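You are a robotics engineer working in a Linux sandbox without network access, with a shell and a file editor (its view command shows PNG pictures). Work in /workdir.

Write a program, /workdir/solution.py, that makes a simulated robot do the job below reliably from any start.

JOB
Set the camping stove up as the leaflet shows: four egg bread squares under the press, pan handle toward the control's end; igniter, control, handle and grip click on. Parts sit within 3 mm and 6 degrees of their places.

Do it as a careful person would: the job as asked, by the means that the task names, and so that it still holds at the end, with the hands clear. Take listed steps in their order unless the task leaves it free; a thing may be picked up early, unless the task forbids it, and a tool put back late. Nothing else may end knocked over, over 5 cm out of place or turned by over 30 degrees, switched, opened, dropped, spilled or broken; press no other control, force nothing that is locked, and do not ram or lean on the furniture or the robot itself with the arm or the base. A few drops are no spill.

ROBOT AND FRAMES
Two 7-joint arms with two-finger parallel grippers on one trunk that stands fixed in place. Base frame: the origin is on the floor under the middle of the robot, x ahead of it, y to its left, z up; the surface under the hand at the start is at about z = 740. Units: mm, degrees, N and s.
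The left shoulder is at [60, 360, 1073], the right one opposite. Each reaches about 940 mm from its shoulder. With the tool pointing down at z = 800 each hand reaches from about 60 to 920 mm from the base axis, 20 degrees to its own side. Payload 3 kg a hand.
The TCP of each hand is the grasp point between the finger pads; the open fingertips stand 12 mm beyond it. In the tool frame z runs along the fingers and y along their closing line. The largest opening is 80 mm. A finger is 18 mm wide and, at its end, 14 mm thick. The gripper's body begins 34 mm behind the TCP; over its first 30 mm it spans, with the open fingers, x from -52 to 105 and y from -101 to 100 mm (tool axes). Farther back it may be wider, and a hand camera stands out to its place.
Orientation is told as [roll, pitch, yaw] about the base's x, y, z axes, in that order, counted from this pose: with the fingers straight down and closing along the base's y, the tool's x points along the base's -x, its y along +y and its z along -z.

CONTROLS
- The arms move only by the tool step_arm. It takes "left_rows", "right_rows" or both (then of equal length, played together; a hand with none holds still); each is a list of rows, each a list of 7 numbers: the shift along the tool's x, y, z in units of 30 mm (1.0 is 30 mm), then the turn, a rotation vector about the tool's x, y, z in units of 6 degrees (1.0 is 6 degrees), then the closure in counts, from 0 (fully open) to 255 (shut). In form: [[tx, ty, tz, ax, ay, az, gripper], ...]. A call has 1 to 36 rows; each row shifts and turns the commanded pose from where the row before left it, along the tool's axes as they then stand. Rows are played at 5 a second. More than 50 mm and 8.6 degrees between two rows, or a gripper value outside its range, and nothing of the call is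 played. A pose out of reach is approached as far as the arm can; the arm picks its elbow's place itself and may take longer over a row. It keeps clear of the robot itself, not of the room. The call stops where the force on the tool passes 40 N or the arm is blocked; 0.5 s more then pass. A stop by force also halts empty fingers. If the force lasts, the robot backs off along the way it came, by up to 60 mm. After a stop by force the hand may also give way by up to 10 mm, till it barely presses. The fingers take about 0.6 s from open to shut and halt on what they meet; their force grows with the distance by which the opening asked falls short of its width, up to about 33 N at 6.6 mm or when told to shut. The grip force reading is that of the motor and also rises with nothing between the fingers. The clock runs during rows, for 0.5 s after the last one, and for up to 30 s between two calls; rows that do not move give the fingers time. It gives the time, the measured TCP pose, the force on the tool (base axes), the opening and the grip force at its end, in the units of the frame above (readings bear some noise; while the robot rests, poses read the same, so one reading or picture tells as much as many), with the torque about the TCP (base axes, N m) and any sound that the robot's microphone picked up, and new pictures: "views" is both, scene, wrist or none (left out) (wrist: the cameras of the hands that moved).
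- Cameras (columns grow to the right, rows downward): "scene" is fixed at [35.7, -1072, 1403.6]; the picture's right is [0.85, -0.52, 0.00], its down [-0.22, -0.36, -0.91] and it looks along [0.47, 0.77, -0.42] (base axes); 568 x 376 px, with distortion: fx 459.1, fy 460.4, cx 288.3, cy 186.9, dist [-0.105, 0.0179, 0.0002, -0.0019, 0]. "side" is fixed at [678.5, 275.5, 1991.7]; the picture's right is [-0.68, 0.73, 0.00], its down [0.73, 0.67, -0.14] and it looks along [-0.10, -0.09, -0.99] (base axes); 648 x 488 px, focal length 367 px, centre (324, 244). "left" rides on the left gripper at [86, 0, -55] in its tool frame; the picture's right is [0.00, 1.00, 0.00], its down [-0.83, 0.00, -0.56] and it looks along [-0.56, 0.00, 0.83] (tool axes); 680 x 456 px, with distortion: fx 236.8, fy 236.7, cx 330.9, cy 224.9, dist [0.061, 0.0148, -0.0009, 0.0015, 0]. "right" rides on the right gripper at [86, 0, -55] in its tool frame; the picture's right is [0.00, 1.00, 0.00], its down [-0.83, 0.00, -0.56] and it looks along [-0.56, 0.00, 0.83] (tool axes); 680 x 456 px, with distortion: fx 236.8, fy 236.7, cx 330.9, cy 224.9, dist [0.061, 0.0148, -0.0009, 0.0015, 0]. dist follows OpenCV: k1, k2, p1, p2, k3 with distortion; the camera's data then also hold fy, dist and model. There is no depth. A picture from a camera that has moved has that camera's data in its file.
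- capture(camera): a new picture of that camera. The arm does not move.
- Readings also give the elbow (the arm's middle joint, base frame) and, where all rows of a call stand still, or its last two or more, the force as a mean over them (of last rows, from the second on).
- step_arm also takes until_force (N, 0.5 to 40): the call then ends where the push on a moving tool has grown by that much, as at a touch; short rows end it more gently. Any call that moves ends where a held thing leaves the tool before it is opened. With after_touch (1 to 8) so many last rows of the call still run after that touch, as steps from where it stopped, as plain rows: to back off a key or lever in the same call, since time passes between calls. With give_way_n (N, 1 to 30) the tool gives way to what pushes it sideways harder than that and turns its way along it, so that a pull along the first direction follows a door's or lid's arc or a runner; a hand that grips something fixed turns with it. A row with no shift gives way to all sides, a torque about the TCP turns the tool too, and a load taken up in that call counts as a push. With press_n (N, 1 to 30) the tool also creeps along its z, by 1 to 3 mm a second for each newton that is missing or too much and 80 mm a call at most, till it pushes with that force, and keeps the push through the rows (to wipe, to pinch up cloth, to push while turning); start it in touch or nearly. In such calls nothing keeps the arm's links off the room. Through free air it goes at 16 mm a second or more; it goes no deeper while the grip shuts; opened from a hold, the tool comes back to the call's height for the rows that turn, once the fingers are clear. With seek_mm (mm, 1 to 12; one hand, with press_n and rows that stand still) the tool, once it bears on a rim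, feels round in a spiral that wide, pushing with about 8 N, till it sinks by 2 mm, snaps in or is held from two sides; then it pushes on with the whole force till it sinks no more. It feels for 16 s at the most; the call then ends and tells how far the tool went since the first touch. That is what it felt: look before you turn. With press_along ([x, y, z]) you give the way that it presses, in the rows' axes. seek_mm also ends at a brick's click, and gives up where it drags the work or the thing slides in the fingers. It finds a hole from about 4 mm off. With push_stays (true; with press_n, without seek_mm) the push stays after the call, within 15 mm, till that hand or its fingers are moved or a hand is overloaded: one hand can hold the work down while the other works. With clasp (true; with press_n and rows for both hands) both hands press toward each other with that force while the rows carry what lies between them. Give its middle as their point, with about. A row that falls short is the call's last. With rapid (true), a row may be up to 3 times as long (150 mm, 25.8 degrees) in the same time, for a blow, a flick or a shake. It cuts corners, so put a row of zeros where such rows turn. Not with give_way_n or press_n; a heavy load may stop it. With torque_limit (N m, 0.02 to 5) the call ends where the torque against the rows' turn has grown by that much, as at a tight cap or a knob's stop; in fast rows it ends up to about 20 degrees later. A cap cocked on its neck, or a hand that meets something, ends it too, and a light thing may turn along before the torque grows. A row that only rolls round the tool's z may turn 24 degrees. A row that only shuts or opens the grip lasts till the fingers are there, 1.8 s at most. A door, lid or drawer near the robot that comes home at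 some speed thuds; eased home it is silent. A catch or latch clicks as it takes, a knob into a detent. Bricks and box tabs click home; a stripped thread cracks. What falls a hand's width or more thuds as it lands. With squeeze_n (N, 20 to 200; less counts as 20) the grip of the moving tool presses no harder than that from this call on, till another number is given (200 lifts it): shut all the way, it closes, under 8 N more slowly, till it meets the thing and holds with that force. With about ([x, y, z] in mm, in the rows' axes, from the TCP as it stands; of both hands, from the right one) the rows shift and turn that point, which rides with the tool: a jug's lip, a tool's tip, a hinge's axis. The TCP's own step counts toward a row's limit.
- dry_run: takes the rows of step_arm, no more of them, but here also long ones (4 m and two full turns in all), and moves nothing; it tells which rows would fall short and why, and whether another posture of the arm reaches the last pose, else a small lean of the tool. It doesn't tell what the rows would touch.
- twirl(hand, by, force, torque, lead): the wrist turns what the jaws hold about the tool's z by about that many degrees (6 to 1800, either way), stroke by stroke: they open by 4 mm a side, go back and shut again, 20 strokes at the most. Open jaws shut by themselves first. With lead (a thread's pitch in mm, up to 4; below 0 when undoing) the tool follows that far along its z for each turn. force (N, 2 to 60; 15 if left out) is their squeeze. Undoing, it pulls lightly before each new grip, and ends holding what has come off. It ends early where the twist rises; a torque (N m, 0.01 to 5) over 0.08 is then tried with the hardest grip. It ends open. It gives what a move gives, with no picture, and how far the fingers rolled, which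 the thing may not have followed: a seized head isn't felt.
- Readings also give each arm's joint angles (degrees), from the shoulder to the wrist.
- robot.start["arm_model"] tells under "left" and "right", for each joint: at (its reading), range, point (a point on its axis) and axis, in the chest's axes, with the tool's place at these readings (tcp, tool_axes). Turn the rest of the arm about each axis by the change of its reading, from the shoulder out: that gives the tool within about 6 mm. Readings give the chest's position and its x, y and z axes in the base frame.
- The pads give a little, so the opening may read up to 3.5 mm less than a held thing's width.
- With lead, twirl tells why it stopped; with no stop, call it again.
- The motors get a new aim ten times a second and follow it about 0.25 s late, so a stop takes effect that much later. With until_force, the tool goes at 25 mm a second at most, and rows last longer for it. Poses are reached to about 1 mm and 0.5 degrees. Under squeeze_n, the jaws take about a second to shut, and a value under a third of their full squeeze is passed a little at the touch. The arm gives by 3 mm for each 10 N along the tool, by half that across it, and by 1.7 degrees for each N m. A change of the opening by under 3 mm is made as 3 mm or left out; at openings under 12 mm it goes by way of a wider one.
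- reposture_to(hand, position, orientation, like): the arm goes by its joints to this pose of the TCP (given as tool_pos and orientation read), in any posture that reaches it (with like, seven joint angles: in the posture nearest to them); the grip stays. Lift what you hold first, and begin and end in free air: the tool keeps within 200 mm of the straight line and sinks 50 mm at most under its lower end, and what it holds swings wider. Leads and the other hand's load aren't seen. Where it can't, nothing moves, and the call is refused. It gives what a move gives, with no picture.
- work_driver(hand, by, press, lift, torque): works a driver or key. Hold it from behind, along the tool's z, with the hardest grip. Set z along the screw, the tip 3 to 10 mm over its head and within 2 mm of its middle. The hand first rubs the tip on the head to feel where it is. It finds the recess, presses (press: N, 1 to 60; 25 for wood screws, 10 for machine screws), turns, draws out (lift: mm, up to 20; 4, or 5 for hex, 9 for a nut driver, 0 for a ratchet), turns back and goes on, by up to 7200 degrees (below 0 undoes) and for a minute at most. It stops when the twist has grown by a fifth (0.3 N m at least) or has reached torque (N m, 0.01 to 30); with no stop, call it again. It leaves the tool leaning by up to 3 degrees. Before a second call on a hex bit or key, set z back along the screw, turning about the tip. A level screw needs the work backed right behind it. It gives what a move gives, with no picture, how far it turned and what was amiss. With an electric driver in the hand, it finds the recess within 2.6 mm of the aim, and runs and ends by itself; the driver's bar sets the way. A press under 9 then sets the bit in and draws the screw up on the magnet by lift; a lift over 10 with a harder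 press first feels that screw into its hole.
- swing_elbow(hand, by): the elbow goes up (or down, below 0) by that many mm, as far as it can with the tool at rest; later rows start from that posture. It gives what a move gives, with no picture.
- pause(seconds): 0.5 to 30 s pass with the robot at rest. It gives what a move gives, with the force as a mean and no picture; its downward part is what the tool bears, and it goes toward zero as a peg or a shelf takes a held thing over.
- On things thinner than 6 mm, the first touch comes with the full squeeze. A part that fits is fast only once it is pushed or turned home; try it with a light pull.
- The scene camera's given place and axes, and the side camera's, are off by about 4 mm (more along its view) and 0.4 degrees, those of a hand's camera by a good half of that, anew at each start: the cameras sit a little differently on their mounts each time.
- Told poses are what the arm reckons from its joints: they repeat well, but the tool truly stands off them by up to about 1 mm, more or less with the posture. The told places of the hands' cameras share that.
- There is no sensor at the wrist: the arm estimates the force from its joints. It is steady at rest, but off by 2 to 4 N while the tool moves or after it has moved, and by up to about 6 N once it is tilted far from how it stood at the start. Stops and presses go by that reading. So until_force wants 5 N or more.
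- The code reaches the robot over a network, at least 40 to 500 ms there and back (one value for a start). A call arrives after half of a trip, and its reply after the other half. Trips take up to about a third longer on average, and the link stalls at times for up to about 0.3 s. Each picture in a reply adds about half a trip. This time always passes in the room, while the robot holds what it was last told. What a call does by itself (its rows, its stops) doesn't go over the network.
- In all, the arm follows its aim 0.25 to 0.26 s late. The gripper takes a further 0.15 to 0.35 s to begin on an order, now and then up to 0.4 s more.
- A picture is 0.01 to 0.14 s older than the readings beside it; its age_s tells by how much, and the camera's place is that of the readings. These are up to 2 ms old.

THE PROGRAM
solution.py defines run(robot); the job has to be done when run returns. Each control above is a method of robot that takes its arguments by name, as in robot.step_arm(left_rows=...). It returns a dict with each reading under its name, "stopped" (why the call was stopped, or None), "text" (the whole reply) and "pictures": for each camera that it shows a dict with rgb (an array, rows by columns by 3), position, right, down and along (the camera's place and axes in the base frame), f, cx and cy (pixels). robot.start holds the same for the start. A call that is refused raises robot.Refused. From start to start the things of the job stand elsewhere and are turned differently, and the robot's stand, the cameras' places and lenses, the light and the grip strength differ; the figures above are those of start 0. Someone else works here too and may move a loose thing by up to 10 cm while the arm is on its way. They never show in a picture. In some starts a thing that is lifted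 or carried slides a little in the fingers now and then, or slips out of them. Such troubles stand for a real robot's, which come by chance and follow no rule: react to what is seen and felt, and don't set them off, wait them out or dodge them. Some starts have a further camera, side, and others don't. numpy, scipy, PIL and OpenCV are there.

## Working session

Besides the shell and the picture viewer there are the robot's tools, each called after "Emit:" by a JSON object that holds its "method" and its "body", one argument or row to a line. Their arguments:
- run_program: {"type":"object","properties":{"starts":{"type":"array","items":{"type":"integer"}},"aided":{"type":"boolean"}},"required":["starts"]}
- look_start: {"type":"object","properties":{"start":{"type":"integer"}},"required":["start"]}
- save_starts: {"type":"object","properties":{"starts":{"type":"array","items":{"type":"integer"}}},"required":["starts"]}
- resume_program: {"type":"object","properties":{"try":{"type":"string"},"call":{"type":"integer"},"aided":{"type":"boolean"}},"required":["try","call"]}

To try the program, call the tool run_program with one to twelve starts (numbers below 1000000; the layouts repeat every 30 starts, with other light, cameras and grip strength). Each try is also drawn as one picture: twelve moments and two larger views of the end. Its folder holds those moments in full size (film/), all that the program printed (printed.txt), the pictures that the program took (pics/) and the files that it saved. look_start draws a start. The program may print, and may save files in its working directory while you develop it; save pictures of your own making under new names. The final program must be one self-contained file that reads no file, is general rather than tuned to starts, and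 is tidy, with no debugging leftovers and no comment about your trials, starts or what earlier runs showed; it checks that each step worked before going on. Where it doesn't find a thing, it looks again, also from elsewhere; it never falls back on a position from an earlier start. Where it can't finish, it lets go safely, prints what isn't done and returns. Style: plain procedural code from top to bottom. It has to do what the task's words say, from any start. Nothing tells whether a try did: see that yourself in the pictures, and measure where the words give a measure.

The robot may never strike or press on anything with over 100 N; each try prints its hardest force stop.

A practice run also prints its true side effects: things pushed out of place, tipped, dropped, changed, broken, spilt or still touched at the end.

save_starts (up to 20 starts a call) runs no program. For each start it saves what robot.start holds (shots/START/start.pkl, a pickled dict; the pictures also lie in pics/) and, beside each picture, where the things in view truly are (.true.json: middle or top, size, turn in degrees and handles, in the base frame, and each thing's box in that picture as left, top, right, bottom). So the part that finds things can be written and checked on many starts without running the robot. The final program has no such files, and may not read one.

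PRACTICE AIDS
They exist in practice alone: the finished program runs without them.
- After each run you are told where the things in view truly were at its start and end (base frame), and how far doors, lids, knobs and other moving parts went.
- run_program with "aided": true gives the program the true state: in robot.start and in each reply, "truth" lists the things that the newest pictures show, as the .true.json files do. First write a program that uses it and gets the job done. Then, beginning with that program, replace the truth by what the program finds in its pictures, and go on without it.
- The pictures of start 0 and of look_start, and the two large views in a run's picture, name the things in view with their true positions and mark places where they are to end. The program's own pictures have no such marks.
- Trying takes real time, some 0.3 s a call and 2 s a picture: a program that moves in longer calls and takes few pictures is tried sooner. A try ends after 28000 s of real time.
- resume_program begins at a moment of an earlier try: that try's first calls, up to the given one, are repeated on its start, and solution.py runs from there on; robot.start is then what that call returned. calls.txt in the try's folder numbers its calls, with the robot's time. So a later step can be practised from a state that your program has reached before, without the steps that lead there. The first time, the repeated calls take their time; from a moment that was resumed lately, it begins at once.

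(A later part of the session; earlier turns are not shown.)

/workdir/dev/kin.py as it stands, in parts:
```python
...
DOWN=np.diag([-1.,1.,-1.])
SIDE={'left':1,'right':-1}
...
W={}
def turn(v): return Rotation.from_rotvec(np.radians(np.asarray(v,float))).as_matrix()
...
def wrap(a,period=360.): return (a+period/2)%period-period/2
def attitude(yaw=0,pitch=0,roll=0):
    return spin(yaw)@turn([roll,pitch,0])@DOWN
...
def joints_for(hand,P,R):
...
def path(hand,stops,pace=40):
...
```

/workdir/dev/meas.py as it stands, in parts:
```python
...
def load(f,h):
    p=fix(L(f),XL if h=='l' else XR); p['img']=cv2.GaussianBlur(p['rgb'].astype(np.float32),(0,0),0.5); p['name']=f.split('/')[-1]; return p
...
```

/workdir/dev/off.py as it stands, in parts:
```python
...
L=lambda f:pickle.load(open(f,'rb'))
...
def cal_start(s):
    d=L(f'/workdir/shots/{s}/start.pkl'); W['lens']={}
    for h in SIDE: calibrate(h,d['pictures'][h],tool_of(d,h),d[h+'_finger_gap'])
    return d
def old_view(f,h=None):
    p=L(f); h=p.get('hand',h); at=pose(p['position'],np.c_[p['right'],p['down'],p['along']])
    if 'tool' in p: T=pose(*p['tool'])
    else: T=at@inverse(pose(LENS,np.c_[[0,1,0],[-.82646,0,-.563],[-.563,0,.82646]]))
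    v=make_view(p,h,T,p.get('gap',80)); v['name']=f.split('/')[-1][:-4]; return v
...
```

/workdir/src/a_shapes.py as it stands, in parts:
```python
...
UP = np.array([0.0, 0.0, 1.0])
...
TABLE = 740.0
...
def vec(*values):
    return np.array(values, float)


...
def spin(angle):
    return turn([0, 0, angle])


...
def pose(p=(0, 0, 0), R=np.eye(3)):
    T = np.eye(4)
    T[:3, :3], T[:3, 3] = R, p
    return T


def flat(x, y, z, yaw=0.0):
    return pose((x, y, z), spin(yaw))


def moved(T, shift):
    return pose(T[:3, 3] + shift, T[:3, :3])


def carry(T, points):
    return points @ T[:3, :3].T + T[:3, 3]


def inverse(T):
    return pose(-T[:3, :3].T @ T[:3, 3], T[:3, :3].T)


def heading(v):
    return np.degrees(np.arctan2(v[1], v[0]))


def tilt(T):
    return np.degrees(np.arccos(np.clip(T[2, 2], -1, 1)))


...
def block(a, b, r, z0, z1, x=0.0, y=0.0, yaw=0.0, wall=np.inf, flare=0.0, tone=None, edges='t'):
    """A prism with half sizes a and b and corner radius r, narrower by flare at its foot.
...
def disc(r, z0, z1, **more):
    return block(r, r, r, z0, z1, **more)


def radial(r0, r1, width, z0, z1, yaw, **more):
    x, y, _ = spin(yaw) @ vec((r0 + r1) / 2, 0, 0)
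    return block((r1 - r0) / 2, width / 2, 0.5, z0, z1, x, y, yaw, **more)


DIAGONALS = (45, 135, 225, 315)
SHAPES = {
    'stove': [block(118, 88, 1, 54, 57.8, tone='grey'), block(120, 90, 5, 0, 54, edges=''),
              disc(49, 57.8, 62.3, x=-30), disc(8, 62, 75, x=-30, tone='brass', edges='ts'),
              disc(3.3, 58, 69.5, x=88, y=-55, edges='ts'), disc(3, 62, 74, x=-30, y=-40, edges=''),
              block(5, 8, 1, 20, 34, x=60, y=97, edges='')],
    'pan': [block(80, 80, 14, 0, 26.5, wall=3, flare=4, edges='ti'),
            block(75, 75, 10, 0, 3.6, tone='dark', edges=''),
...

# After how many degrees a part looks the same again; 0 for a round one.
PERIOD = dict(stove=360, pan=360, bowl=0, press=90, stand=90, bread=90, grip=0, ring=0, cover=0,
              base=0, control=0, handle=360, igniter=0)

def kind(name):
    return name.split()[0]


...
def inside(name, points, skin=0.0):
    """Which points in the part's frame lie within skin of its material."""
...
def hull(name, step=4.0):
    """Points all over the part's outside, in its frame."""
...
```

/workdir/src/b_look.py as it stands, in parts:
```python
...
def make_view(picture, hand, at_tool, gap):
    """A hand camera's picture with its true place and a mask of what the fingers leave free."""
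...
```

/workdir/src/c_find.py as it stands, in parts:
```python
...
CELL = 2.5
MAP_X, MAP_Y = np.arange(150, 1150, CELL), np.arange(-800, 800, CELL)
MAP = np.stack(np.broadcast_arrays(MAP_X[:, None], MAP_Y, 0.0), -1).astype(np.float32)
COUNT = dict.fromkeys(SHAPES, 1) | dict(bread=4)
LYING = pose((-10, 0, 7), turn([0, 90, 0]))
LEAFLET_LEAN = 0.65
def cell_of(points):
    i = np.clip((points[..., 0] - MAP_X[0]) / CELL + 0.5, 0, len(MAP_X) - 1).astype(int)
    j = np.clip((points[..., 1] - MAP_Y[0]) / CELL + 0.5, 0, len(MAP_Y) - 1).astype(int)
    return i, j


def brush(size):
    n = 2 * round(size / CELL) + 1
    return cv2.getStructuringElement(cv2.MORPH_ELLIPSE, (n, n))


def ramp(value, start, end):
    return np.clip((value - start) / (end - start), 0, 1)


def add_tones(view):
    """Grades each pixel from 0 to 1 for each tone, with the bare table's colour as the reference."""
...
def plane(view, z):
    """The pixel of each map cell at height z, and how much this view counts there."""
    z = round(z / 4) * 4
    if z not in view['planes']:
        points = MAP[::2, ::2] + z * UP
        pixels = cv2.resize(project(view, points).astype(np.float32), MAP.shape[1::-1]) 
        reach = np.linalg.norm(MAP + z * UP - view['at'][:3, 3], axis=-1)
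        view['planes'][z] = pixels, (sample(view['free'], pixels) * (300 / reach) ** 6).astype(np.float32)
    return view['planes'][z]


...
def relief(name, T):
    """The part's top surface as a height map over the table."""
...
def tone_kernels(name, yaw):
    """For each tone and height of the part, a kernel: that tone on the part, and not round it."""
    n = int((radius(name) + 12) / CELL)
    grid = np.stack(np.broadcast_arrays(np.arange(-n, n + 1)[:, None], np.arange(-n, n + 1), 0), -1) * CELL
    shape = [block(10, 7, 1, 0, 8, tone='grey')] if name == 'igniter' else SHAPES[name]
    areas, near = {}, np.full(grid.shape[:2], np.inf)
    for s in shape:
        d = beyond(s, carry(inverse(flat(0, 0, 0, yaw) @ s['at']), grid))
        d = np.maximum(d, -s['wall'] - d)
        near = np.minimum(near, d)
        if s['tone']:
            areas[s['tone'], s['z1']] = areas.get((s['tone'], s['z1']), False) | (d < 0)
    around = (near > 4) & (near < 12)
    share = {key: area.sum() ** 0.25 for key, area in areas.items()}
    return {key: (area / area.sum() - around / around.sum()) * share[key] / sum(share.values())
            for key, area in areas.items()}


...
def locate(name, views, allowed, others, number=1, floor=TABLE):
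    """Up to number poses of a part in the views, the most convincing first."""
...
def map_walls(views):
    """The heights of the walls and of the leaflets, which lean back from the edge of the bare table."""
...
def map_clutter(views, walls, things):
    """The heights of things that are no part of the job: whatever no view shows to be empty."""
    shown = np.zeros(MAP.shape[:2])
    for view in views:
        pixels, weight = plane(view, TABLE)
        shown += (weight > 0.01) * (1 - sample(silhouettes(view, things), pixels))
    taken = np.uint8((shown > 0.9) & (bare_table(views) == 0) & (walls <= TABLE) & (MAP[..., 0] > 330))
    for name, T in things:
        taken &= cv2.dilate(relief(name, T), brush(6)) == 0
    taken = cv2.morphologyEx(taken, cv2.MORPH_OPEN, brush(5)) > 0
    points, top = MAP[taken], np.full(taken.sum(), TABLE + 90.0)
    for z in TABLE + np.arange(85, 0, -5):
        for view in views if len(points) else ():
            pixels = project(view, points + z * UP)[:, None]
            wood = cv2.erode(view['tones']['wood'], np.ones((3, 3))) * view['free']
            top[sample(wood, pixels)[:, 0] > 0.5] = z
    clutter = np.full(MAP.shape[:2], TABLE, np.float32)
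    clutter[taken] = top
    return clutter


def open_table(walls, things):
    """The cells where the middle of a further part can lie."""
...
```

View /workdir/tmp/a.png

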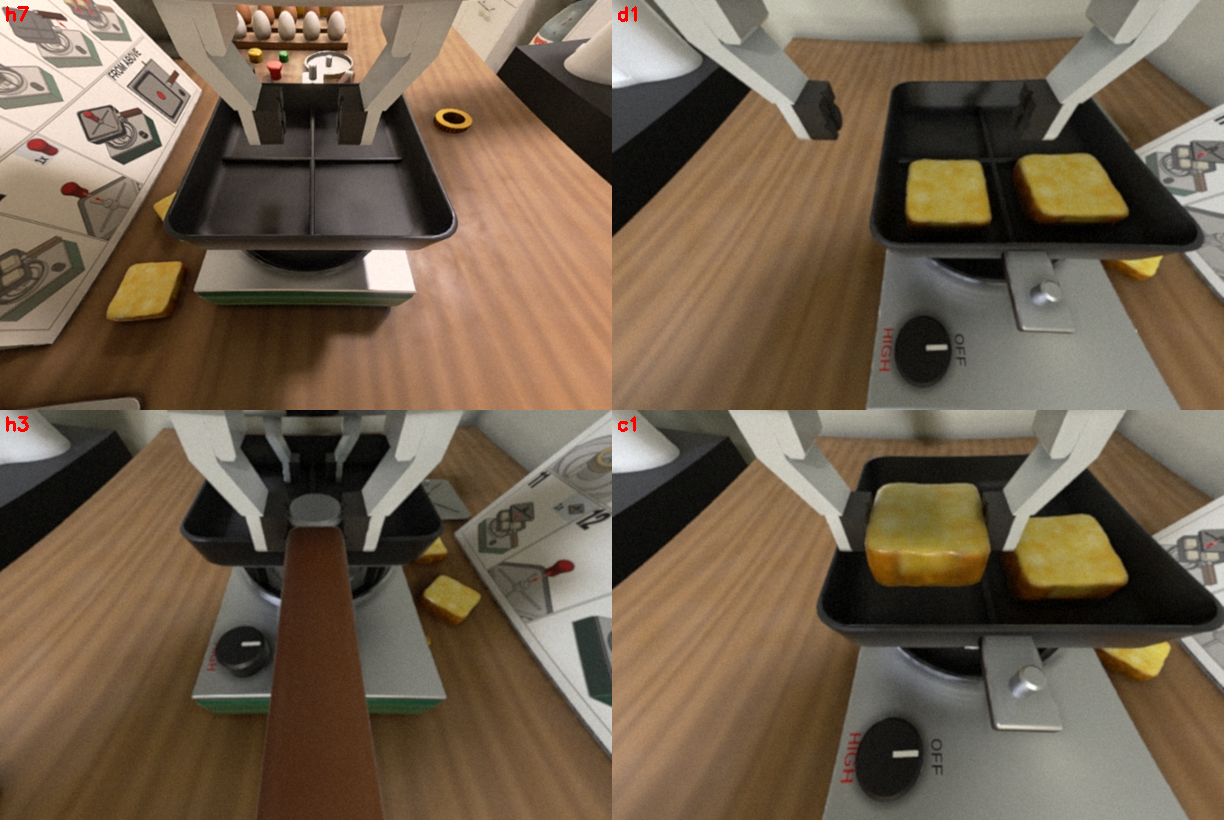

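```bash
cd /workdir && cat > src/d_arm.py <<'E'
# ---------------------------------------------------------------- reach and clearance

UPPER_ARM, FOREARM, ELBOW_KINK, WRIST_OFFSET, TOOL_LENGTH = 326.6, 392.8, np.radians(12.1), 88.0, 206.9
LEVELS = vec(0, 2.5, 5, 7.5, 12.5, 20, 32.5, 50, 65, 80)

# Balls that hold the hand (tool x, y, z, radius); the last three are its wrist.
HAND_BALLS = np.array([(0, y, -64, 40) for y in (-72, -36, 0, 36, 72)]
                      + [(-34, 0, -62, 26), (92, 0, -60, 26), (55, 0, -82, 24), (0, -18, -10, 26), (0, 18, -10, 26)]
                      + [(0, 0, z, 50) for z in (-150, -200, -240)], float)
ARM_RADII = vec(50, 50, 50, 65, 65, 65, 65, 65, 80)


def unit(v):
    return v / (np.linalg.norm(v, axis=-1, keepdims=True) + 1e-9)


def dot(a, b):
    return (a * b).sum(-1, keepdims=True)


def spread(T, points):
    """The points under each of the poses T."""
    return points @ T[:, :3, :3].transpose(0, 2, 1) + T[:, None, :3, 3]


def posture(hand, T):
    """For tool poses, elbow up: the margin to the arm's limits, the last joint's angle and balls along the arm."""
    shoulder, z = W['shoulder'][hand], T[:, :3, 2]
    hub = T[:, :3, 3] - TOOL_LENGTH * z
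    axis = unit(unit((hub - shoulder) * [1, 1, 0]) - 0.6 * UP)
    for _ in range(10):
        outward = unit(axis - dot(axis, z) * z)
        wrist = hub - WRIST_OFFSET * outward
        span = np.linalg.norm(wrist - shoulder, axis=1, keepdims=True)
        level = unit((wrist - shoulder) * [1, 1, 0])
        bend = np.arccos(np.clip((FOREARM ** 2 + span ** 2 - UPPER_ARM ** 2) / (2 * FOREARM * span), -1, 1))
        slope = np.arcsin((wrist - shoulder)[:, 2:] / span) - bend
        axis = unit(axis + np.cos(slope - ELBOW_KINK) * level + np.sin(slope - ELBOW_KINK) * UP)
    forearm = FOREARM * (np.cos(slope) * level + np.sin(slope) * UP)
    hinge = unit(np.cross(axis, z))
    twist, flex = (np.degrees(np.arccos(np.clip(c, -1, 1))) for c in (dot(hinge, np.cross(UP, level)), dot(axis, z)))
    roll = SIDE[hand] * np.degrees(np.arctan2(dot(outward, T[:, :3, 1]), -dot(outward, T[:, :3, 0]))) * -1
    roll = wrap(roll + 45) - 45
    margin = np.hstack([UPPER_ARM + FOREARM - 2 - span, span - 230, 110 - twist, flex - 16, 160 - flex,
                        158 - abs(roll + 45)]).min(1)
    links = [wrist - 60 * hinge, wrist + 60 * hinge] + [wrist - f * forearm for f in (0.2, 0.45, 0.7, 1)]
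    return margin, roll[:, 0], np.concatenate([spread(T, HAND_BALLS[-3:, :3]), np.stack(links, 1)], 1)


def arm_balls(hand, T):
    centres = np.concatenate([spread(T, HAND_BALLS[:-3, :3]), posture(hand, T)[2]], 1)
    return centres, np.r_[HAND_BALLS[:-3, 3], ARM_RADII]


def arms_apart(hand, T, other):
    """How far the arm at each of the poses T stays from the other arm, whose tool is at other."""
    (mine, radii), (others, _) = arm_balls(hand, T), arm_balls(partner(hand), other[None])
    return (np.linalg.norm(mine[:, :, None] - others[0], axis=-1) - radii[:, None] - radii).min((1, 2))


def box_skin(box, step):
    axes = [np.linspace(lo, hi, int(np.ceil((hi - lo) / step)) + 1) for lo, hi in box]
    points = np.array(list(itertools.product(*axes)))
    return points[((points == points.min(0)) | (points == points.max(0))).any(1) & (points[:, 2] > points[:, 2].min())]


def body_points():
    shell = box_skin(((-20, 20), (-102, 102), (-106, -34)), 10)
    shell[:, 0] *= 1 + 0.6 * ramp(shell[:, 2], -34, -75)
    shell = shell[(shell[:, 2] > -62) | (np.abs(shell[:, 1]) > 95) | (shell[:, 2] < -95)]
    return np.vstack([shell, box_skin(((-52, -28), (-13, 13), (-84, -43)), 10),
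                      box_skin(((75, 109), (-12, 12), (-80, -48)), 10),
                      box_skin(((28, 75), (-8, 8), (-90, -72)), 18)])


def finger_points(narrow, wide):
    """Points on the space that the fingers sweep between two openings."""
    one = np.vstack([box_skin((x, (narrow / 2 + y[0], wide / 2 + y[1]), z), 6 if z[1] > 0 else 11)
                     for x, y, z in FINGER_BOXES])
    return np.vstack([one, one * [1, -1, 1]])


BODY = body_points()


def obstacles(things, skip=()):
    """The height map of the room and the things, widened by each of LEVELS."""
    top = W['room']
    for name, T in things.items():
        if name not in skip:
            top = np.maximum(top, relief(name, T))
    maps = [top]
    for k in range(1, len(LEVELS)):
        maps.append(cv2.dilate(top, brush(LEVELS[k])) if LEVELS[k] < 25
                    else cv2.dilate(maps[-1], brush(LEVELS[k] - LEVELS[k - 1])))
    return np.dstack(maps)


def clearance(heights, points, depth=7, upward=1):
    """How far points stay from the obstacles; upward scales what a gap above a surface counts."""
    above = upward * (points[..., 2:].astype(np.float32) - heights[(*cell_of(points), slice(depth))])
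    return np.maximum(above, np.float32([-1e9, *LEVELS[:depth - 1]])).min(-1)


def rooms(hand, T, heights, fingers):
    """For each tool pose: the margins of the joints, the arm's links, the hand's body and the fingers."""
    result = np.full((len(T), 4), -1.0)
    result[:, 0], _, links = posture(hand, T)
    result[:, 1] = (clearance(heights, links, len(LEVELS)) - ARM_RADII).min(1)
    for part in np.array_split(np.flatnonzero((result[:, :2] >= 0).all(1)), len(T) // 200 + 1):
        result[part, 2] = clearance(heights, spread(T[part], BODY)).min(1)
        result[part, 3] = clearance(heights, spread(T[part], fingers), 6, 3).min(1)
    return result


# ---------------------------------------------------------------- moving

def partner(hand):
    return 'left' if hand == 'right' else 'right'


def tool(hand):
    angles = W['last'][hand + '_orientation']
    return pose(W['last'][hand + '_tool_pos'], Rotation.from_euler('xyz', angles, degrees=True).as_matrix() @ DOWN)


def opening(hand):
    return W['last'][hand + '_finger_gap']


def state_of(hand, T):
    """A tool pose as position, lean and yaw, with the yaw wound the way that the last joint allows."""
    axis = np.cross(-UP, T[:3, 2])
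    lean = unit(axis) * np.degrees(np.arctan2(np.linalg.norm(axis), -T[2, 2]))
    yaw = heading((turn(-lean) @ T[:3, :3] @ DOWN)[:, 0])
    near = SIDE[hand] * posture(hand, T[None])[1][0] + heading(T[:3, 3] - W['shoulder'][hand])
    return np.r_[T[:3, 3], lean[:2], near + wrap(yaw - near)]


def poses_of(states):
    T = np.tile(np.eye(4), (len(states), 1, 1))
    T[:, :3, :3] = turn(np.c_[states[:, 3:5], 0 * states[:, 5]]) @ turn(states[:, 5:] * UP) @ DOWN
    T[:, :3, 3] = states[:, :3]
    return T


def between(states, pace):
    """Evenly spaced states through the given ones, one for each row."""
    steps = [states[0][None]]
    for a, b in zip(states, states[1:]):
        n = int(np.ceil(max(np.linalg.norm((b - a)[:3]) / pace, np.linalg.norm((b - a)[3:]) / 7.5)))
        steps.append(np.linspace(a, b, n + 1)[1:])
    return np.vstack(steps)


def send(hand, rows, **options):
    """Plays rows and returns why the arm stopped, if it did."""
    for k in range(0, len(rows), 36):
        batch = [[*map(float, row), W['closure'][hand]] for row in rows[k:k + 36]]
        W['last'] = W['robot'].step_arm(**{hand + '_rows': batch}, **options)
        W['clicked'] |= 'snap' in str(W['last'].get('heard'))
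        if W['last']['stopped']:
            if 'left the tool' in W['last']['stopped']:
                raise RuntimeError('the part slipped out of the fingers')
            return W['last']['stopped']
    return None


def follow(hand, states, pace=28, **options):
    T = poses_of(between([state_of(hand, tool(hand)), *states], pace))
    steps = np.linalg.inv(T[:-1]) @ T[1:]
    if not len(steps):
        return None
    turns = Rotation.from_matrix(steps[:, :3, :3]).as_rotvec(degrees=True)
    stop = send(hand, np.c_[steps[:, :3, 3] / 30, turns / 6], **options)
    if stop and 'until_force' not in options:
        raise RuntimeError(f'the {hand} arm was stopped: {stop}')
    return stop


def move(hand, *stops, pace=28, **options):
    """Moves the tool in straight lines through the given poses."""
    return follow(hand, [state_of(hand, T) for T in stops], pace, **options)


def rest(hand, rows=1, **options):
    return send(hand, np.zeros((rows, 6)), **options)


def set_gap(hand, gap):
    W['closure'][hand] = int(round(255 * (1 - min(gap, 80) / 80)))
    rest(hand)


def routes(hand, start, end):
    """Ways from one state to another, the plainest first: up, across and down."""
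    middle = (start + end) / 2
    home = vec(560, 140 * SIDE[hand], 0, 0, 0, 0)
    for z in max(start[2], end[2]) + vec(0, 30, 70, 120, 180):
        a, b = (np.r_[s[:2], z, s[3:]] for s in (start, end))
        yield [a, b]
        for pull in (0, 0.5, 1):
            spot = np.r_[middle[:2] + pull * (home - middle)[:2], z, 0, 0]
            yield [a, np.r_[spot, middle[5]], b]
            yield [a, np.r_[spot, start[5]], np.r_[spot, end[5]], b]


def travel(hand, target, load=None):
    """Takes the tool to target along a way that is free for the arm, the hand and the points load."""
    start, end = state_of(hand, tool(hand)), state_of(hand, target)
    heights, fingers = obstacles(W['things']), finger_points(opening(hand), opening(hand))
    best, best_room = None, 0
    for way in routes(hand, start, end):
        T = poses_of(between(way, 15))
        joints, links, body, tips = rooms(hand, T, heights, fingers).T
        room = min(body.min(), tips.min(), arms_apart(hand, T, tool(partner(hand))).min(),
                   99 if load is None else clearance(heights, spread(T, load)).min())
        if joints.min() > -2 and links.min() >= 0 and room > best_room:
            best, best_room = way, room
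        if best_room >= 20:
            break
    if best_room < 5:
        raise RuntimeError(f'there is no free way for the {hand} hand')
    follow(hand, [*best, end])


def parking(hand):
    return pose((340, 380 * SIDE[hand], 1020), attitude())


def park(hand):
    if np.linalg.norm(tool(hand) - parking(hand)) > 20:
        travel(hand, parking(hand))


def look(hand):
    W['last'] = W['last'] | {key: value for key, value in W['robot'].capture(camera=hand).items() if key != 'stopped'}
    return make_view(W['last']['pictures'][hand], hand, tool(hand), opening(hand))
E
cat > tmp/k2.py <<'E'
exec(open('/workdir/dev/off.py').read())
import importlib.util
sp=importlib.util.spec_from_file_location('kin','/workdir/dev/kin.py'); K=importlib.util.module_from_spec(sp); sp.loader.exec_module(K)
d=L('shots/0/start.pkl'); K.W['model']=d['arm_model']; K.W['chest']=np.array(d['chest position'])
W['shoulder']={h:np.array(d['arm_model'][h]['point'][0])+d['chest position'] for h in SIDE}
rng=np.random.default_rng(0)
for h in SIDE:
    T=np.array([pose((rng.uniform(350,950),SIDE[h]*rng.uniform(-200,550),rng.uniform(750,1000)),attitude(rng.uniform(-180,180),rng.uniform(-48,48),rng.uniform(-15,15))) for _ in range(2000)])
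    t0=time.time(); m,r,links=posture(h,T); print(time.time()-t0)
    q,e=K.joints_for(h,T[:,:3,3],T[:,:3,:3]); ok=m>0
    print(ok.mean(),'err',np.percentile(e[ok],[50,99,100]),'j7',np.percentile(abs(wrap(q[ok,6]-r[ok])),[50,95,99,100]),'j6 min',q[ok,5].min(),'j4',q[ok,3].min(),q[ok,3].max(),'j2',q[ok,1].min(),q[ok,1].max())
    print(max(abs(poses_of(state_of(h,t)[None])[0]-t).max() for t in T[:100]))
print(len(BODY),len(finger_points(30,50)))
E
python3 tmp/k2.py; python3 - <<'E'
import pickle
print(open('/workdir/runs/013_start1/calls.txt').read()[:1200])
E
```

```text
0.007010936737060547
0.5505 err [0. 0. 0.] j7 [0.01 0.04 0.05 0.06] j6 min 16.015893392005005 j4 35.41574988832192 170.88612174358198 j2 -33.660341488916494 81.71846488870683
9.945489432006127e-10
0.005621671676635742
0.562 err [0. 0. 0.] j7 [0.01 0.04 0.05 0.07] j6 min 16.00763890662191 j4 35.681983514825106 170.7508045685849 j2 -34.3340807454057 80.00205833748963
9.896607422454906e-10
474 212
1 3.0 s step_arm
2 5.8 s step_arm
3 7.0 s pause
4 7.2 s capture
5 10.5 s step_arm
6 11.7 s pause
7 12.0 s capture
8 16.9 s step_arm
9 18.1 s pause
10 18.4 s capture
11 25.7 s step_arm
12 26.9 s pause
13 27.3 s capture
14 33.0 s step_arm
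15 34.2 s pause
16 34.4 s capture
17 37.7 s step_arm
18 38.9 s pause
19 39.2 s capture
20 42.0 s step_arm
21 43.6 s step_arm
22 49.1 s step_arm
23 50.4 s pause
24 50.6 s capture
25 53.2 s step_arm
26 53.5 s capture
27 53.8 s capture
28 55.7 s step_arm
29 56.0 s capture
30 57.2 s step_arm
31 59.0 s step_arm
32 60.2 s step_arm
33 60.5 s capture
34 60.8 s capture
35 61.1 s capture
36 62.7 s step_arm
37 70.7 s step_arm
38 72.6 s step_arm
39 74.1 s step_arm
40 75.5 s step_arm
41 75.7 s capture
42 80.0 s step_arm
43 82.1 s step_arm
44 83.4 s step_arm
45 83.7 s capture
46 85.0 s step_arm
47 87.7 s pause
48 87.9 s capture
49 88.2 s capture
50 88.6 s capture
51 91.0 s step_arm
52 92.5 s step_arm
53 92.8 s capture
54 94.2 s step_arm
55 94.4 s capture
56 94.8 s capture
57 98.9 s step_arm
58 99.1 s capture
59 101.3 s step_arm
60 101.5 s capture
61 101.9 s capture
62 102.2 s capture
63 103.5 s step_arm
64 104.6 s step_arm
65 104.8 s capture
66 105.2 s capture
67
```

```bash
cd /workdir && python3 - <<'E'
import re
s=open('src/a_shapes.py').read()
a=s.index("    'pan': ["); b=s.index("}\n\n# After how many")
s=s[:a]+'''    'pan': [block(79.7, 79.7, 14, 0, 27, wall=2.5, flare=4, edges='ti'),
            block(75, 75, 10, 0, 3.6, tone='dark', edges=''),
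            block(16.5, 11, 0.5, 19.5, 23, x=96.5, tone='grey'), disc(3.3, 23, 33, x=100, edges='')],
    'bowl': [disc(80, 0, 15, wall=3, flare=2.4), disc(77, 0, 2.8, wall=24.6, tone='grey', edges='i')],
    'press': [block(66, 66, 10, 0, 5.3, tone='grey'), disc(11.3, 5.3, 21, edges='ts'), disc(3.3, 21, 34, edges='')],
    'stand': [disc(73.4, 0, 6, wall=7, tone='dark', edges='tbiu')]
    + [radial(35, 73, 4.7, 36, 47, a, tone='dark', edges='tb') for a in DIAGONALS]
    + [radial(65, 73, 4.7, 6, 36, a, edges='') for a in DIAGONALS],
    'bread': [block(24.1, 24.1, 6, 0, 17.4, tone='yellow')],
    'grip': [disc(17, 21, 25, tone='red'), disc(14, 0, 21, flare=3, edges='b')],
    'ring': [disc(28, 0, 11.2, wall=10.7, tone='brass', edges='tis')],
    'cover': [disc(28, 4.3, 13.2, tone='dark', edges='tbs'), disc(16, 0, 4.3, edges='')],
    'base': [disc(27, 0, 18.2, wall=18.7, tone='grey', edges='ts'), disc(16.4, 18.2, 23.2, wall=8.2, edges='ti')],
    'control': [disc(16.4, 0, 19.5, flare=-0.5, tone='dark', edges='tbs')],
    'handle': [disc(12, 0, 15.2, tone='grey'), block(51.5, 11, 3, 1, 13.8, x=63.5, tone='brown')],
    'igniter': [disc(7, 0, 22, tone='grey', edges='bs'), disc(5, 22, 24, flare=-2), disc(1.1, 24, 30, edges='s')],
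'''+s[b:]
open('src/a_shapes.py','w').write(s)
s=open('src/c_find.py').read()
s=s.replace("LYING = pose((-10, 0, 7)","LYING = pose((-12, 0, 7)").replace("block(10, 7, 1, 0, 8, tone='grey')","block(12, 7, 1, 0, 8, tone='grey')").replace("MAP.shape[1::-1]) \n","MAP.shape[1::-1])\n")
s=s.replace('''    clutter = np.full(MAP.shape[:2], TABLE, np.float32)
    clutter[taken] = top
''','''    labels = cv2.connectedComponents(np.uint8(taken))[1][taken]
    for label in np.unique(labels):
        top[labels == label] = np.minimum(top[labels == label], np.percentile(top[labels == label], 30) + 20)
    clutter = np.full(MAP.shape[:2], TABLE, np.float32)
    clutter[taken] = top
''')
open('src/c_find.py','w').write(s)
s=open('src/d_arm.py').read()
s=s.replace("np.arctan2(dot(outward, T[:, :3, 1]), -dot(outward, T[:, :3, 0]))) * -1","np.arctan2(-dot(outward, T[:, :3, 1]), -dot(outward, T[:, :3, 0])))")
s=s.replace("    stop = send(hand, np.c_[steps[:, :3, 3] / 30, turns / 6], **options)","    stop = send(hand, np.vstack([np.c_[steps[:, :3, 3] / 30, turns / 6], np.zeros(6)]), **options)")
open('src/d_arm.py','w').write(s)
E
cat > src/e_plan.py <<'E'
# ---------------------------------------------------------------- choosing grips

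# The jaws' opening while they hold a part, when they let go of it and when they come for it.
JAWS = dict(igniter=(13, 24, 32), control=(33, 42, 48), bowl=(3, 12, 24), base=(53, 62, 68), ring=(55, 64, 70),
            cover=(55, 64, 70), stand=(5, 14, 26), pan=(3, 12, 24), handle=(22, 32, 40), bread=(46.3, 52, 62),
            press=(22, 32, 40), grip=(33, 42, 48))
CLICKS = ('igniter', 'control', 'handle', 'grip')
PITCHES = (0, 10, 20, 30, 38, -10, -17)
DETOUR = 12.0


def pinch(name, x, y, z, yaw, pitch, roll=0, floor=0.0):
    """The tool's pose with the pads' middle at the point, or as much higher as the open fingers need."""
    R = attitude(yaw, pitch, roll)
    depth = np.abs(R[2]) @ [9, JAWS[name][2] / 2 + 14.4, 9]
    return pose(vec(x, y, max(z, floor + depth + 2)) - 3 * R[:, 2], R)


def holds(name):
    """For each way to hold an upright part: the point between the pads, yaw, roll, and whether it can be fitted so."""
    if name == 'bowl':
        return [(0, 78.5 * side, 13, 0, -9 * side, True) for side in (-1, 1)]
    if name == 'pan':
        return [(*(spin(yaw) @ vec(0, 78 * side, 17)), yaw, -9 * side, True)
                for yaw in (0, 90, 180, 270) for side in (-1, 1) if (spin(yaw) @ vec(0, side, 0))[0] < 0.5]
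    if name == 'stand':
        return [(38.2, 38.2, 42, yaw, 0, True) for yaw in (45, 225)]
    if name == 'handle':
        return [(x, 0, 11, yaw, 0, x == 0) for x in (0, 35, 65, 95) for yaw in (0, 180)]
    z = dict(bread=15.5, grip=19, ring=11).get(name, 12)
    return [(0, 0, z, yaw, 0, True) for yaw in range(0, dict(control=360, press=90).get(name, 1), 15)]


def grips(name):
    """All grips of a part: the tool's pose in the part's frame as it takes it and as it then holds it.

    Where the two differ, the closing jaws turn the part a little. A price ranks the grips.
    """
    found = []
    floor = dict(press=5.3).get(name, 0.0)
    for (x, y, z, yaw, roll, fits), pitch in itertools.product(holds(name), PITCHES):
        hold = pinch(name, x, y, z, yaw, pitch, roll, floor)
        fits = fits and abs(pitch) <= (20 if name in CLICKS + ('bread',) else 38)
        price = (pitch / 14) ** 2 * (1.5 if pitch < 0 else 1) - 0.3 * (pitch == 10)
        found.append(dict(take=hold, hold=hold, fits=fits, price=price))
        slants = dict(bread=[(0, 9), (16, 0)], handle=[(0, 12), (0, 20)] if x else [], ring=[(0, 8)], cover=[(0, 9)],
                      base=[(0, 12)], control=[(0, 12)], grip=[(0, 12)]).get(name, [])
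        for (swing, lean), side in itertools.product(slants if pitch in (0, 20) else [], (-1, 1)):
            take = pinch(name, x, y, z, yaw + side * swing, pitch, side * lean)
            found.append(dict(take=take, hold=moved(hold, (take - hold)[2, 3] / 2 * UP), fits=False,
                              price=price + 5 + lean / 4))
    if name == 'igniter':
        for yaw, pitch in itertools.product((0, 180), (0, 15, 30, 42, -15)):
            hold = inverse(LYING) @ pinch(name, 2.8, 0, 0, yaw, pitch, floor=-0.7)
            found.append(dict(take=hold, hold=hold, fits=False, price=(pitch / 25) ** 2))
    return [grip for grip in found if not inside(name, carry(grip['take'], BODY), 4).any()]


def variants(name, T):
    """The poses in which the part would look just as it does at T."""
    step = 360 if tilt(T) > 45 or name == 'control' else PERIOD[name] or 15
    return np.array([T @ flat(0, 0, 0, yaw) for yaw in range(0, 360, step)])


def rate(name, T, tools, heights, gap):
    """For each hand and each tool pose in the part's frame: the lowest cost at T, and the part's pose for it."""
    turned = variants(name, T)
    poses = (turned[None] @ np.array(tools)[:, None]).reshape(-1, 4, 4)
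    costs, choices = [], []
    for hand in SIDE:
        joints, links, body, tips = rooms(hand, poses, heights, finger_points(JAWS[name][0], gap)).T
        free = (joints >= 0) & (links >= 0) & (body >= 5) & (tips >= 2.5) & (poses[:, 2, 2] < -0.6)
        cost = (10 / np.clip(tips, 1, 7.5) + 30 / np.clip(body, 1, 20) + 20 / np.clip(joints + 3, 1, 40)
                + 6 / np.clip(links + 3, 1, 20) + np.maximum(-SIDE[hand] * poses[:, 1, 3] - 100, 0) / 50 - 3.6)
        cost = np.where(free, cost, np.inf).reshape(len(tools), -1)
        costs.append(cost.min(1))
        choices.append(turned[cost.argmin(1)])
    return np.array(costs), np.array(choices)


def layovers(name, things, heights):
    """Poses in which a part can be set down in the open, to be taken anew."""
    free = np.uint8(heights[..., 0] <= TABLE)
    room = np.minimum(cv2.distanceTransform(free, cv2.DIST_L2, 5) * CELL, 150)
    room = room * ((MAP[..., 0] > 400) & (MAP[..., 0] < 740) & (np.abs(MAP[..., 1]) < 380))
    room -= np.linalg.norm(MAP - vec(560, -100, 0), axis=-1) / 15
    middle = dict(handle=flat(-51.5, 0, 0), igniter=LYING).get(name, np.eye(4))
    period = 360 if name in ('igniter', 'control') else PERIOD[name]
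    places = []
    for _ in range(3):
        i, j = np.unravel_index(np.argmax(room), room.shape)
        if room[i, j] > np.linalg.norm(carry(middle, hull(name))[:, :2], axis=1).max():
            places += [flat(MAP_X[i], MAP_Y[j], TABLE, yaw) @ middle for yaw in range(0, max(period, 1), 30)]
        cv2.circle(room, (int(j), int(i)), round(130 / CELL), 0, -1)
    if name == 'igniter':
        places += [things['stove'] @ flat(x, y, 57.8) for x, y in ((85, 55), (45, -62), (-92, 60), (-92, -60))]
    return places


def plan(name, things, goal=None, avoid=None):
    """The next move of a part: to goal if one grip serves, else to a layover. None if no grip reaches it.

    With avoid, a map of later obstacles, it goes to a layover from which it can be fetched then.
    """
    part = kind(name)
    options = grips(part)
    held, price = [grip['hold'] for grip in options], np.array([grip['price'] for grip in options])
    heights = obstacles(things, [name])
    take, sources = rate(part, things[name], [grip['take'] for grip in options], heights, JAWS[part][2])
    take += price
    if not np.isfinite(take).any():
        return None
    below = dict(cover='ring', bread='pan').get(part)
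    finish, goals = rate(part, goal, held, obstacles(things, [name, below]), JAWS[part][1])
    finish[:, [not grip['fits'] for grip in options]] = np.inf
    ends = [(finish, goals)] if avoid is None else []
    if avoid is not None or (take + finish).min() > DETOUR:
        heights = heights if avoid is None else np.maximum(heights, avoid)
        stops = [rate(part, T, held, heights, JAWS[part][2]) for T in layovers(part, things, heights)]
        onward = finish
        for _ in range(2 if stops else 0):
            values = [DETOUR + (cost + price + onward).min() for cost, _ in stops]
            onward = np.minimum(finish, np.min([cost + value for (cost, _), value in zip(stops, values)], 0))
        ends += [(cost + values[k], turned) for k, (cost, turned) in enumerate(stops)]
    totals = np.array([take + cost for cost, _ in ends])
    if not np.isfinite(totals).any():
        return None
    end, side, k = np.unravel_index(np.argmin(totals), totals.shape)
    return dict(options[k], hand=list(SIDE)[side], source=sources[side, k], target=ends[end][1][side, k],
                final=ends[end][1] is goals, cost=totals.min())
E
cat > tmp/p1.py <<'E'
exec(open('/workdir/dev/off.py').read())
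d=L('shots/0/start.pkl'); W['shoulder']={h:np.array(d['arm_model'][h]['point'][0])+d['chest position'] for h in SIDE}
SEATS=dict(igniter=(-30,-40,62,0),control=(88,-55,59,0),bowl=(-30,0,58,0),base=(-30,0,62,0),ring=(-30,0,80,0),cover=(-30,0,86,0),stand=(-30,0,61,0),pan=(-30,0,108,0),handle=(70,0,131.5,0),press=(-30,0,130,0),grip=(-30,0,151,0))
import os
for s in map(int,sys.argv[1:]):
    f=f'tmp/world{s}.pkl'
    if not os.path.exists(f):
        cal_start(s); V=[old_view(f) for f in sorted(glob.glob(f'runs/006_start{s}/s[lr]?.pkl'))]
        for v in V: add_tones(v)
        walls=map_walls(V); things={}
        for n in SHAPES:
            for k,T in enumerate(locate(n,V,open_table(walls,things.items()),list(things.items()),COUNT[n])): things[n+(f' {k+1}' if n=='bread' else '')]=T
        pickle.dump((np.maximum(walls,map_clutter(V,walls,things.items())),things),open(f,'wb'))
    W['room'],things=L(f); t0=time.time(); line=f'{s}:'
    cells=[(-30+a*37.7,b*37.7,112,0) for a in(-1,1) for b in (-1,1)]
    for n in ['igniter','control','bowl','base','ring','cover','stand','pan','handle','bread 1','bread 2','bread 3','bread 4','press','grip']:
        goal=things['stove']@flat(*(SEATS.get(n) or cells.pop())); line+=f' {n[:4]}'
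        for _ in range(5):
            p=plan(n,things,goal)
            if p is None: line+='[**NONE**]'; break
            T=p['source']@p['take']; line+=f"[{p['hand'][0]} t{180-tilt(T):.0f} c{p['cost']:.0f}]"; things[n]=p['target']
            if p['final']: break
        things[n]=goal
    print(line,f'{time.time()-t0:.0f}s')
E
python3 tmp/p1.py 1 2 3 4 5 6 7 8 9 10
```

```text
1: igni[l t42 c20][r t0 c3] cont[l t10 c2] bowl[l t13 c1] base[r t10 c2] ring[r t20 c4] cove[r t20 c3] stan[l t0 c0] pan[r t13 c2] hand[**NONE**] brea[**NONE**] brea[r t10 c5] brea[r t10 c0] brea[**NONE**] pres[l t0 c0] grip[r t10 c1] 2s
2: igni[**NONE**] cont[**NONE**] bowl[l t9 c1] base[r t10 c2] ring[r t10 c2] cove[r t0 c0] stan[l t0 c0] pan[l t13 c0] hand[r t23 c27][l t10 c2] brea[**NONE**] brea[**NONE**] brea[r t9 c28][l t20 c3] brea[r t0 c8] pres[l t0 c0] grip[r t0 c0] 2s
3: igni[r t42 c21][r t0 c3] cont[r t10 c1] bowl[l t9 c1] base[l t0 c2] ring[l t10 c2] cove[r t0 c0] stan[l t0 c0] pan[l t13 c0] hand[r t10 c16][r t10 c1] brea[**NONE**] brea[**NONE**] brea[r t0 c3] brea[l t10 c7] pres[l t10 c0] grip[r t12 c28][r t10 c1] 2s
4: igni[r t30 c39][r t42 c20][r t0 c3] cont[r t10 c2] bowl[l t9 c0] base[r t0 c1] ring[r t10 c2] cove[**NONE**] stan[**NONE**] pan[l t13 c1] hand[r t28 c27][l t10 c2] brea[l t10 c5] brea[l t10 c2] brea[r t0 c3] brea[**NONE**] pres[l t10 c1] grip[r t0 c0] 2s
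5: igni[l t42 c25][r t0 c3] cont[r t17 c5] bowl[l t9 c0] base[l t10 c2] ring[r t10 c1] cove[r t10 c4] stan[l t10 c1] pan[l t9 c1] hand[r t0 c1] brea[l t0 c1] brea[**NONE**] brea[l t0 c1] brea[l t10 c1] pres[l t10 c1] grip[r t10 c1] 2s
6: igni[r t0 c39][l t42 c21][l t10 c4] cont[r t10 c1] bowl[l t13 c1] base[r t0 c2] ring[l t10 c1] cove[r t0 c1] stan[l t0 c0] pan[l t13 c1] hand[r t10 c16][r t0 c2] brea[l t10 c2] brea[**NONE**] brea[l t0 c31][r t20 c5] brea[r t9 c26][l t10 c1] pres[l t10 c0] grip[l t10 c1] 3s
7: igni[l t42 c23][r t0 c3] cont[r t0 c1] bowl[l t9 c1] base[l t0 c3] ring[r t0 c2] cove[r t0 c1] stan[l t17 c9] pan[l t13 c1] hand[l t20 c9] brea[**NONE**] brea[**NONE**] brea[r t0 c3] brea[l t10 c1] pres[l t10 c1] grip[r t17 c5] 2s
8: igni[r t30 c37][r t42 c20][r t0 c3] cont[r t0 c1] bowl[l t9 c1] base[r t10 c2] ring[r t0 c2] cove[r t10 c1] stan[l t0 c0] pan[l t13 c0] hand[l t10 c3] brea[l t0 c24][l t10 c1] brea[**NONE**] brea[r t0 c4] brea[**NONE**] pres[l t10 c1] grip[r t10 c1] 2s
9: igni[**NONE**] cont[l t10 c1] bowl[l t13 c1] base[l t0 c3] ring[r t10 c1] cove[r t0 c0] stan[l t0 c0] pan[l t13 c1] hand[r t10 c2] brea[l t10 c2] brea[l t10 c6] brea[r t0 c2] brea[l t10 c1] pres[l t38 c10] grip[**NONE**] 1s
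10: igni[**NONE**] cont[r t0 c1] bowl[l t9 c1] base[r t10 c2] ring[l t10 c2] cove[r t10 c2] stan[l t0 c0] pan[l t13 c1] hand[**NONE**] brea[**NONE**] brea[l t20 c4] brea[l t0 c5] brea[r t10 c1] pres[l t0 c0] grip[r t0 c0] 1s
```

```bash
cd /workdir; ls runs/013_start1/film runs/012_start1/film; python3 - <<'E'
import cv2,glob,numpy as np
f=sorted(glob.glob('/workdir/runs/013_start1/film/*'))
ims=[cv2.imread(x) for x in f]; print([i.shape for i in ims][:3],len(ims))
sel=[ims[i] for i in (1,3,4,5,7,9)]
sel=[cv2.resize(i,(568,376)) for i in sel]
cv2.imwrite('/workdir/tmp/a.png',np.vstack([np.hstack(sel[:3]),np.hstack(sel[3:])]))
E
```

```text
runs/012_start1/film:
00_0s.png
01_26s.png
02_49s.png
03_76s.png
04_93s.png
05_117s.png
06_137s.png
07_171s.png
08_202s.png
09_254s.png
10_302s.png
11_337s.png

runs/013_start1/film:
00_271s.png
01_286s.png
02_302s.png
03_302s.png
04_309s.png
05_326s.png
06_338s.png
07_356s.png
08_377s.png
09_377s.png
10_402s.png
11_404s.png
[(400, 640, 3), (400, 640, 3), (400, 640, 3)] 12
```

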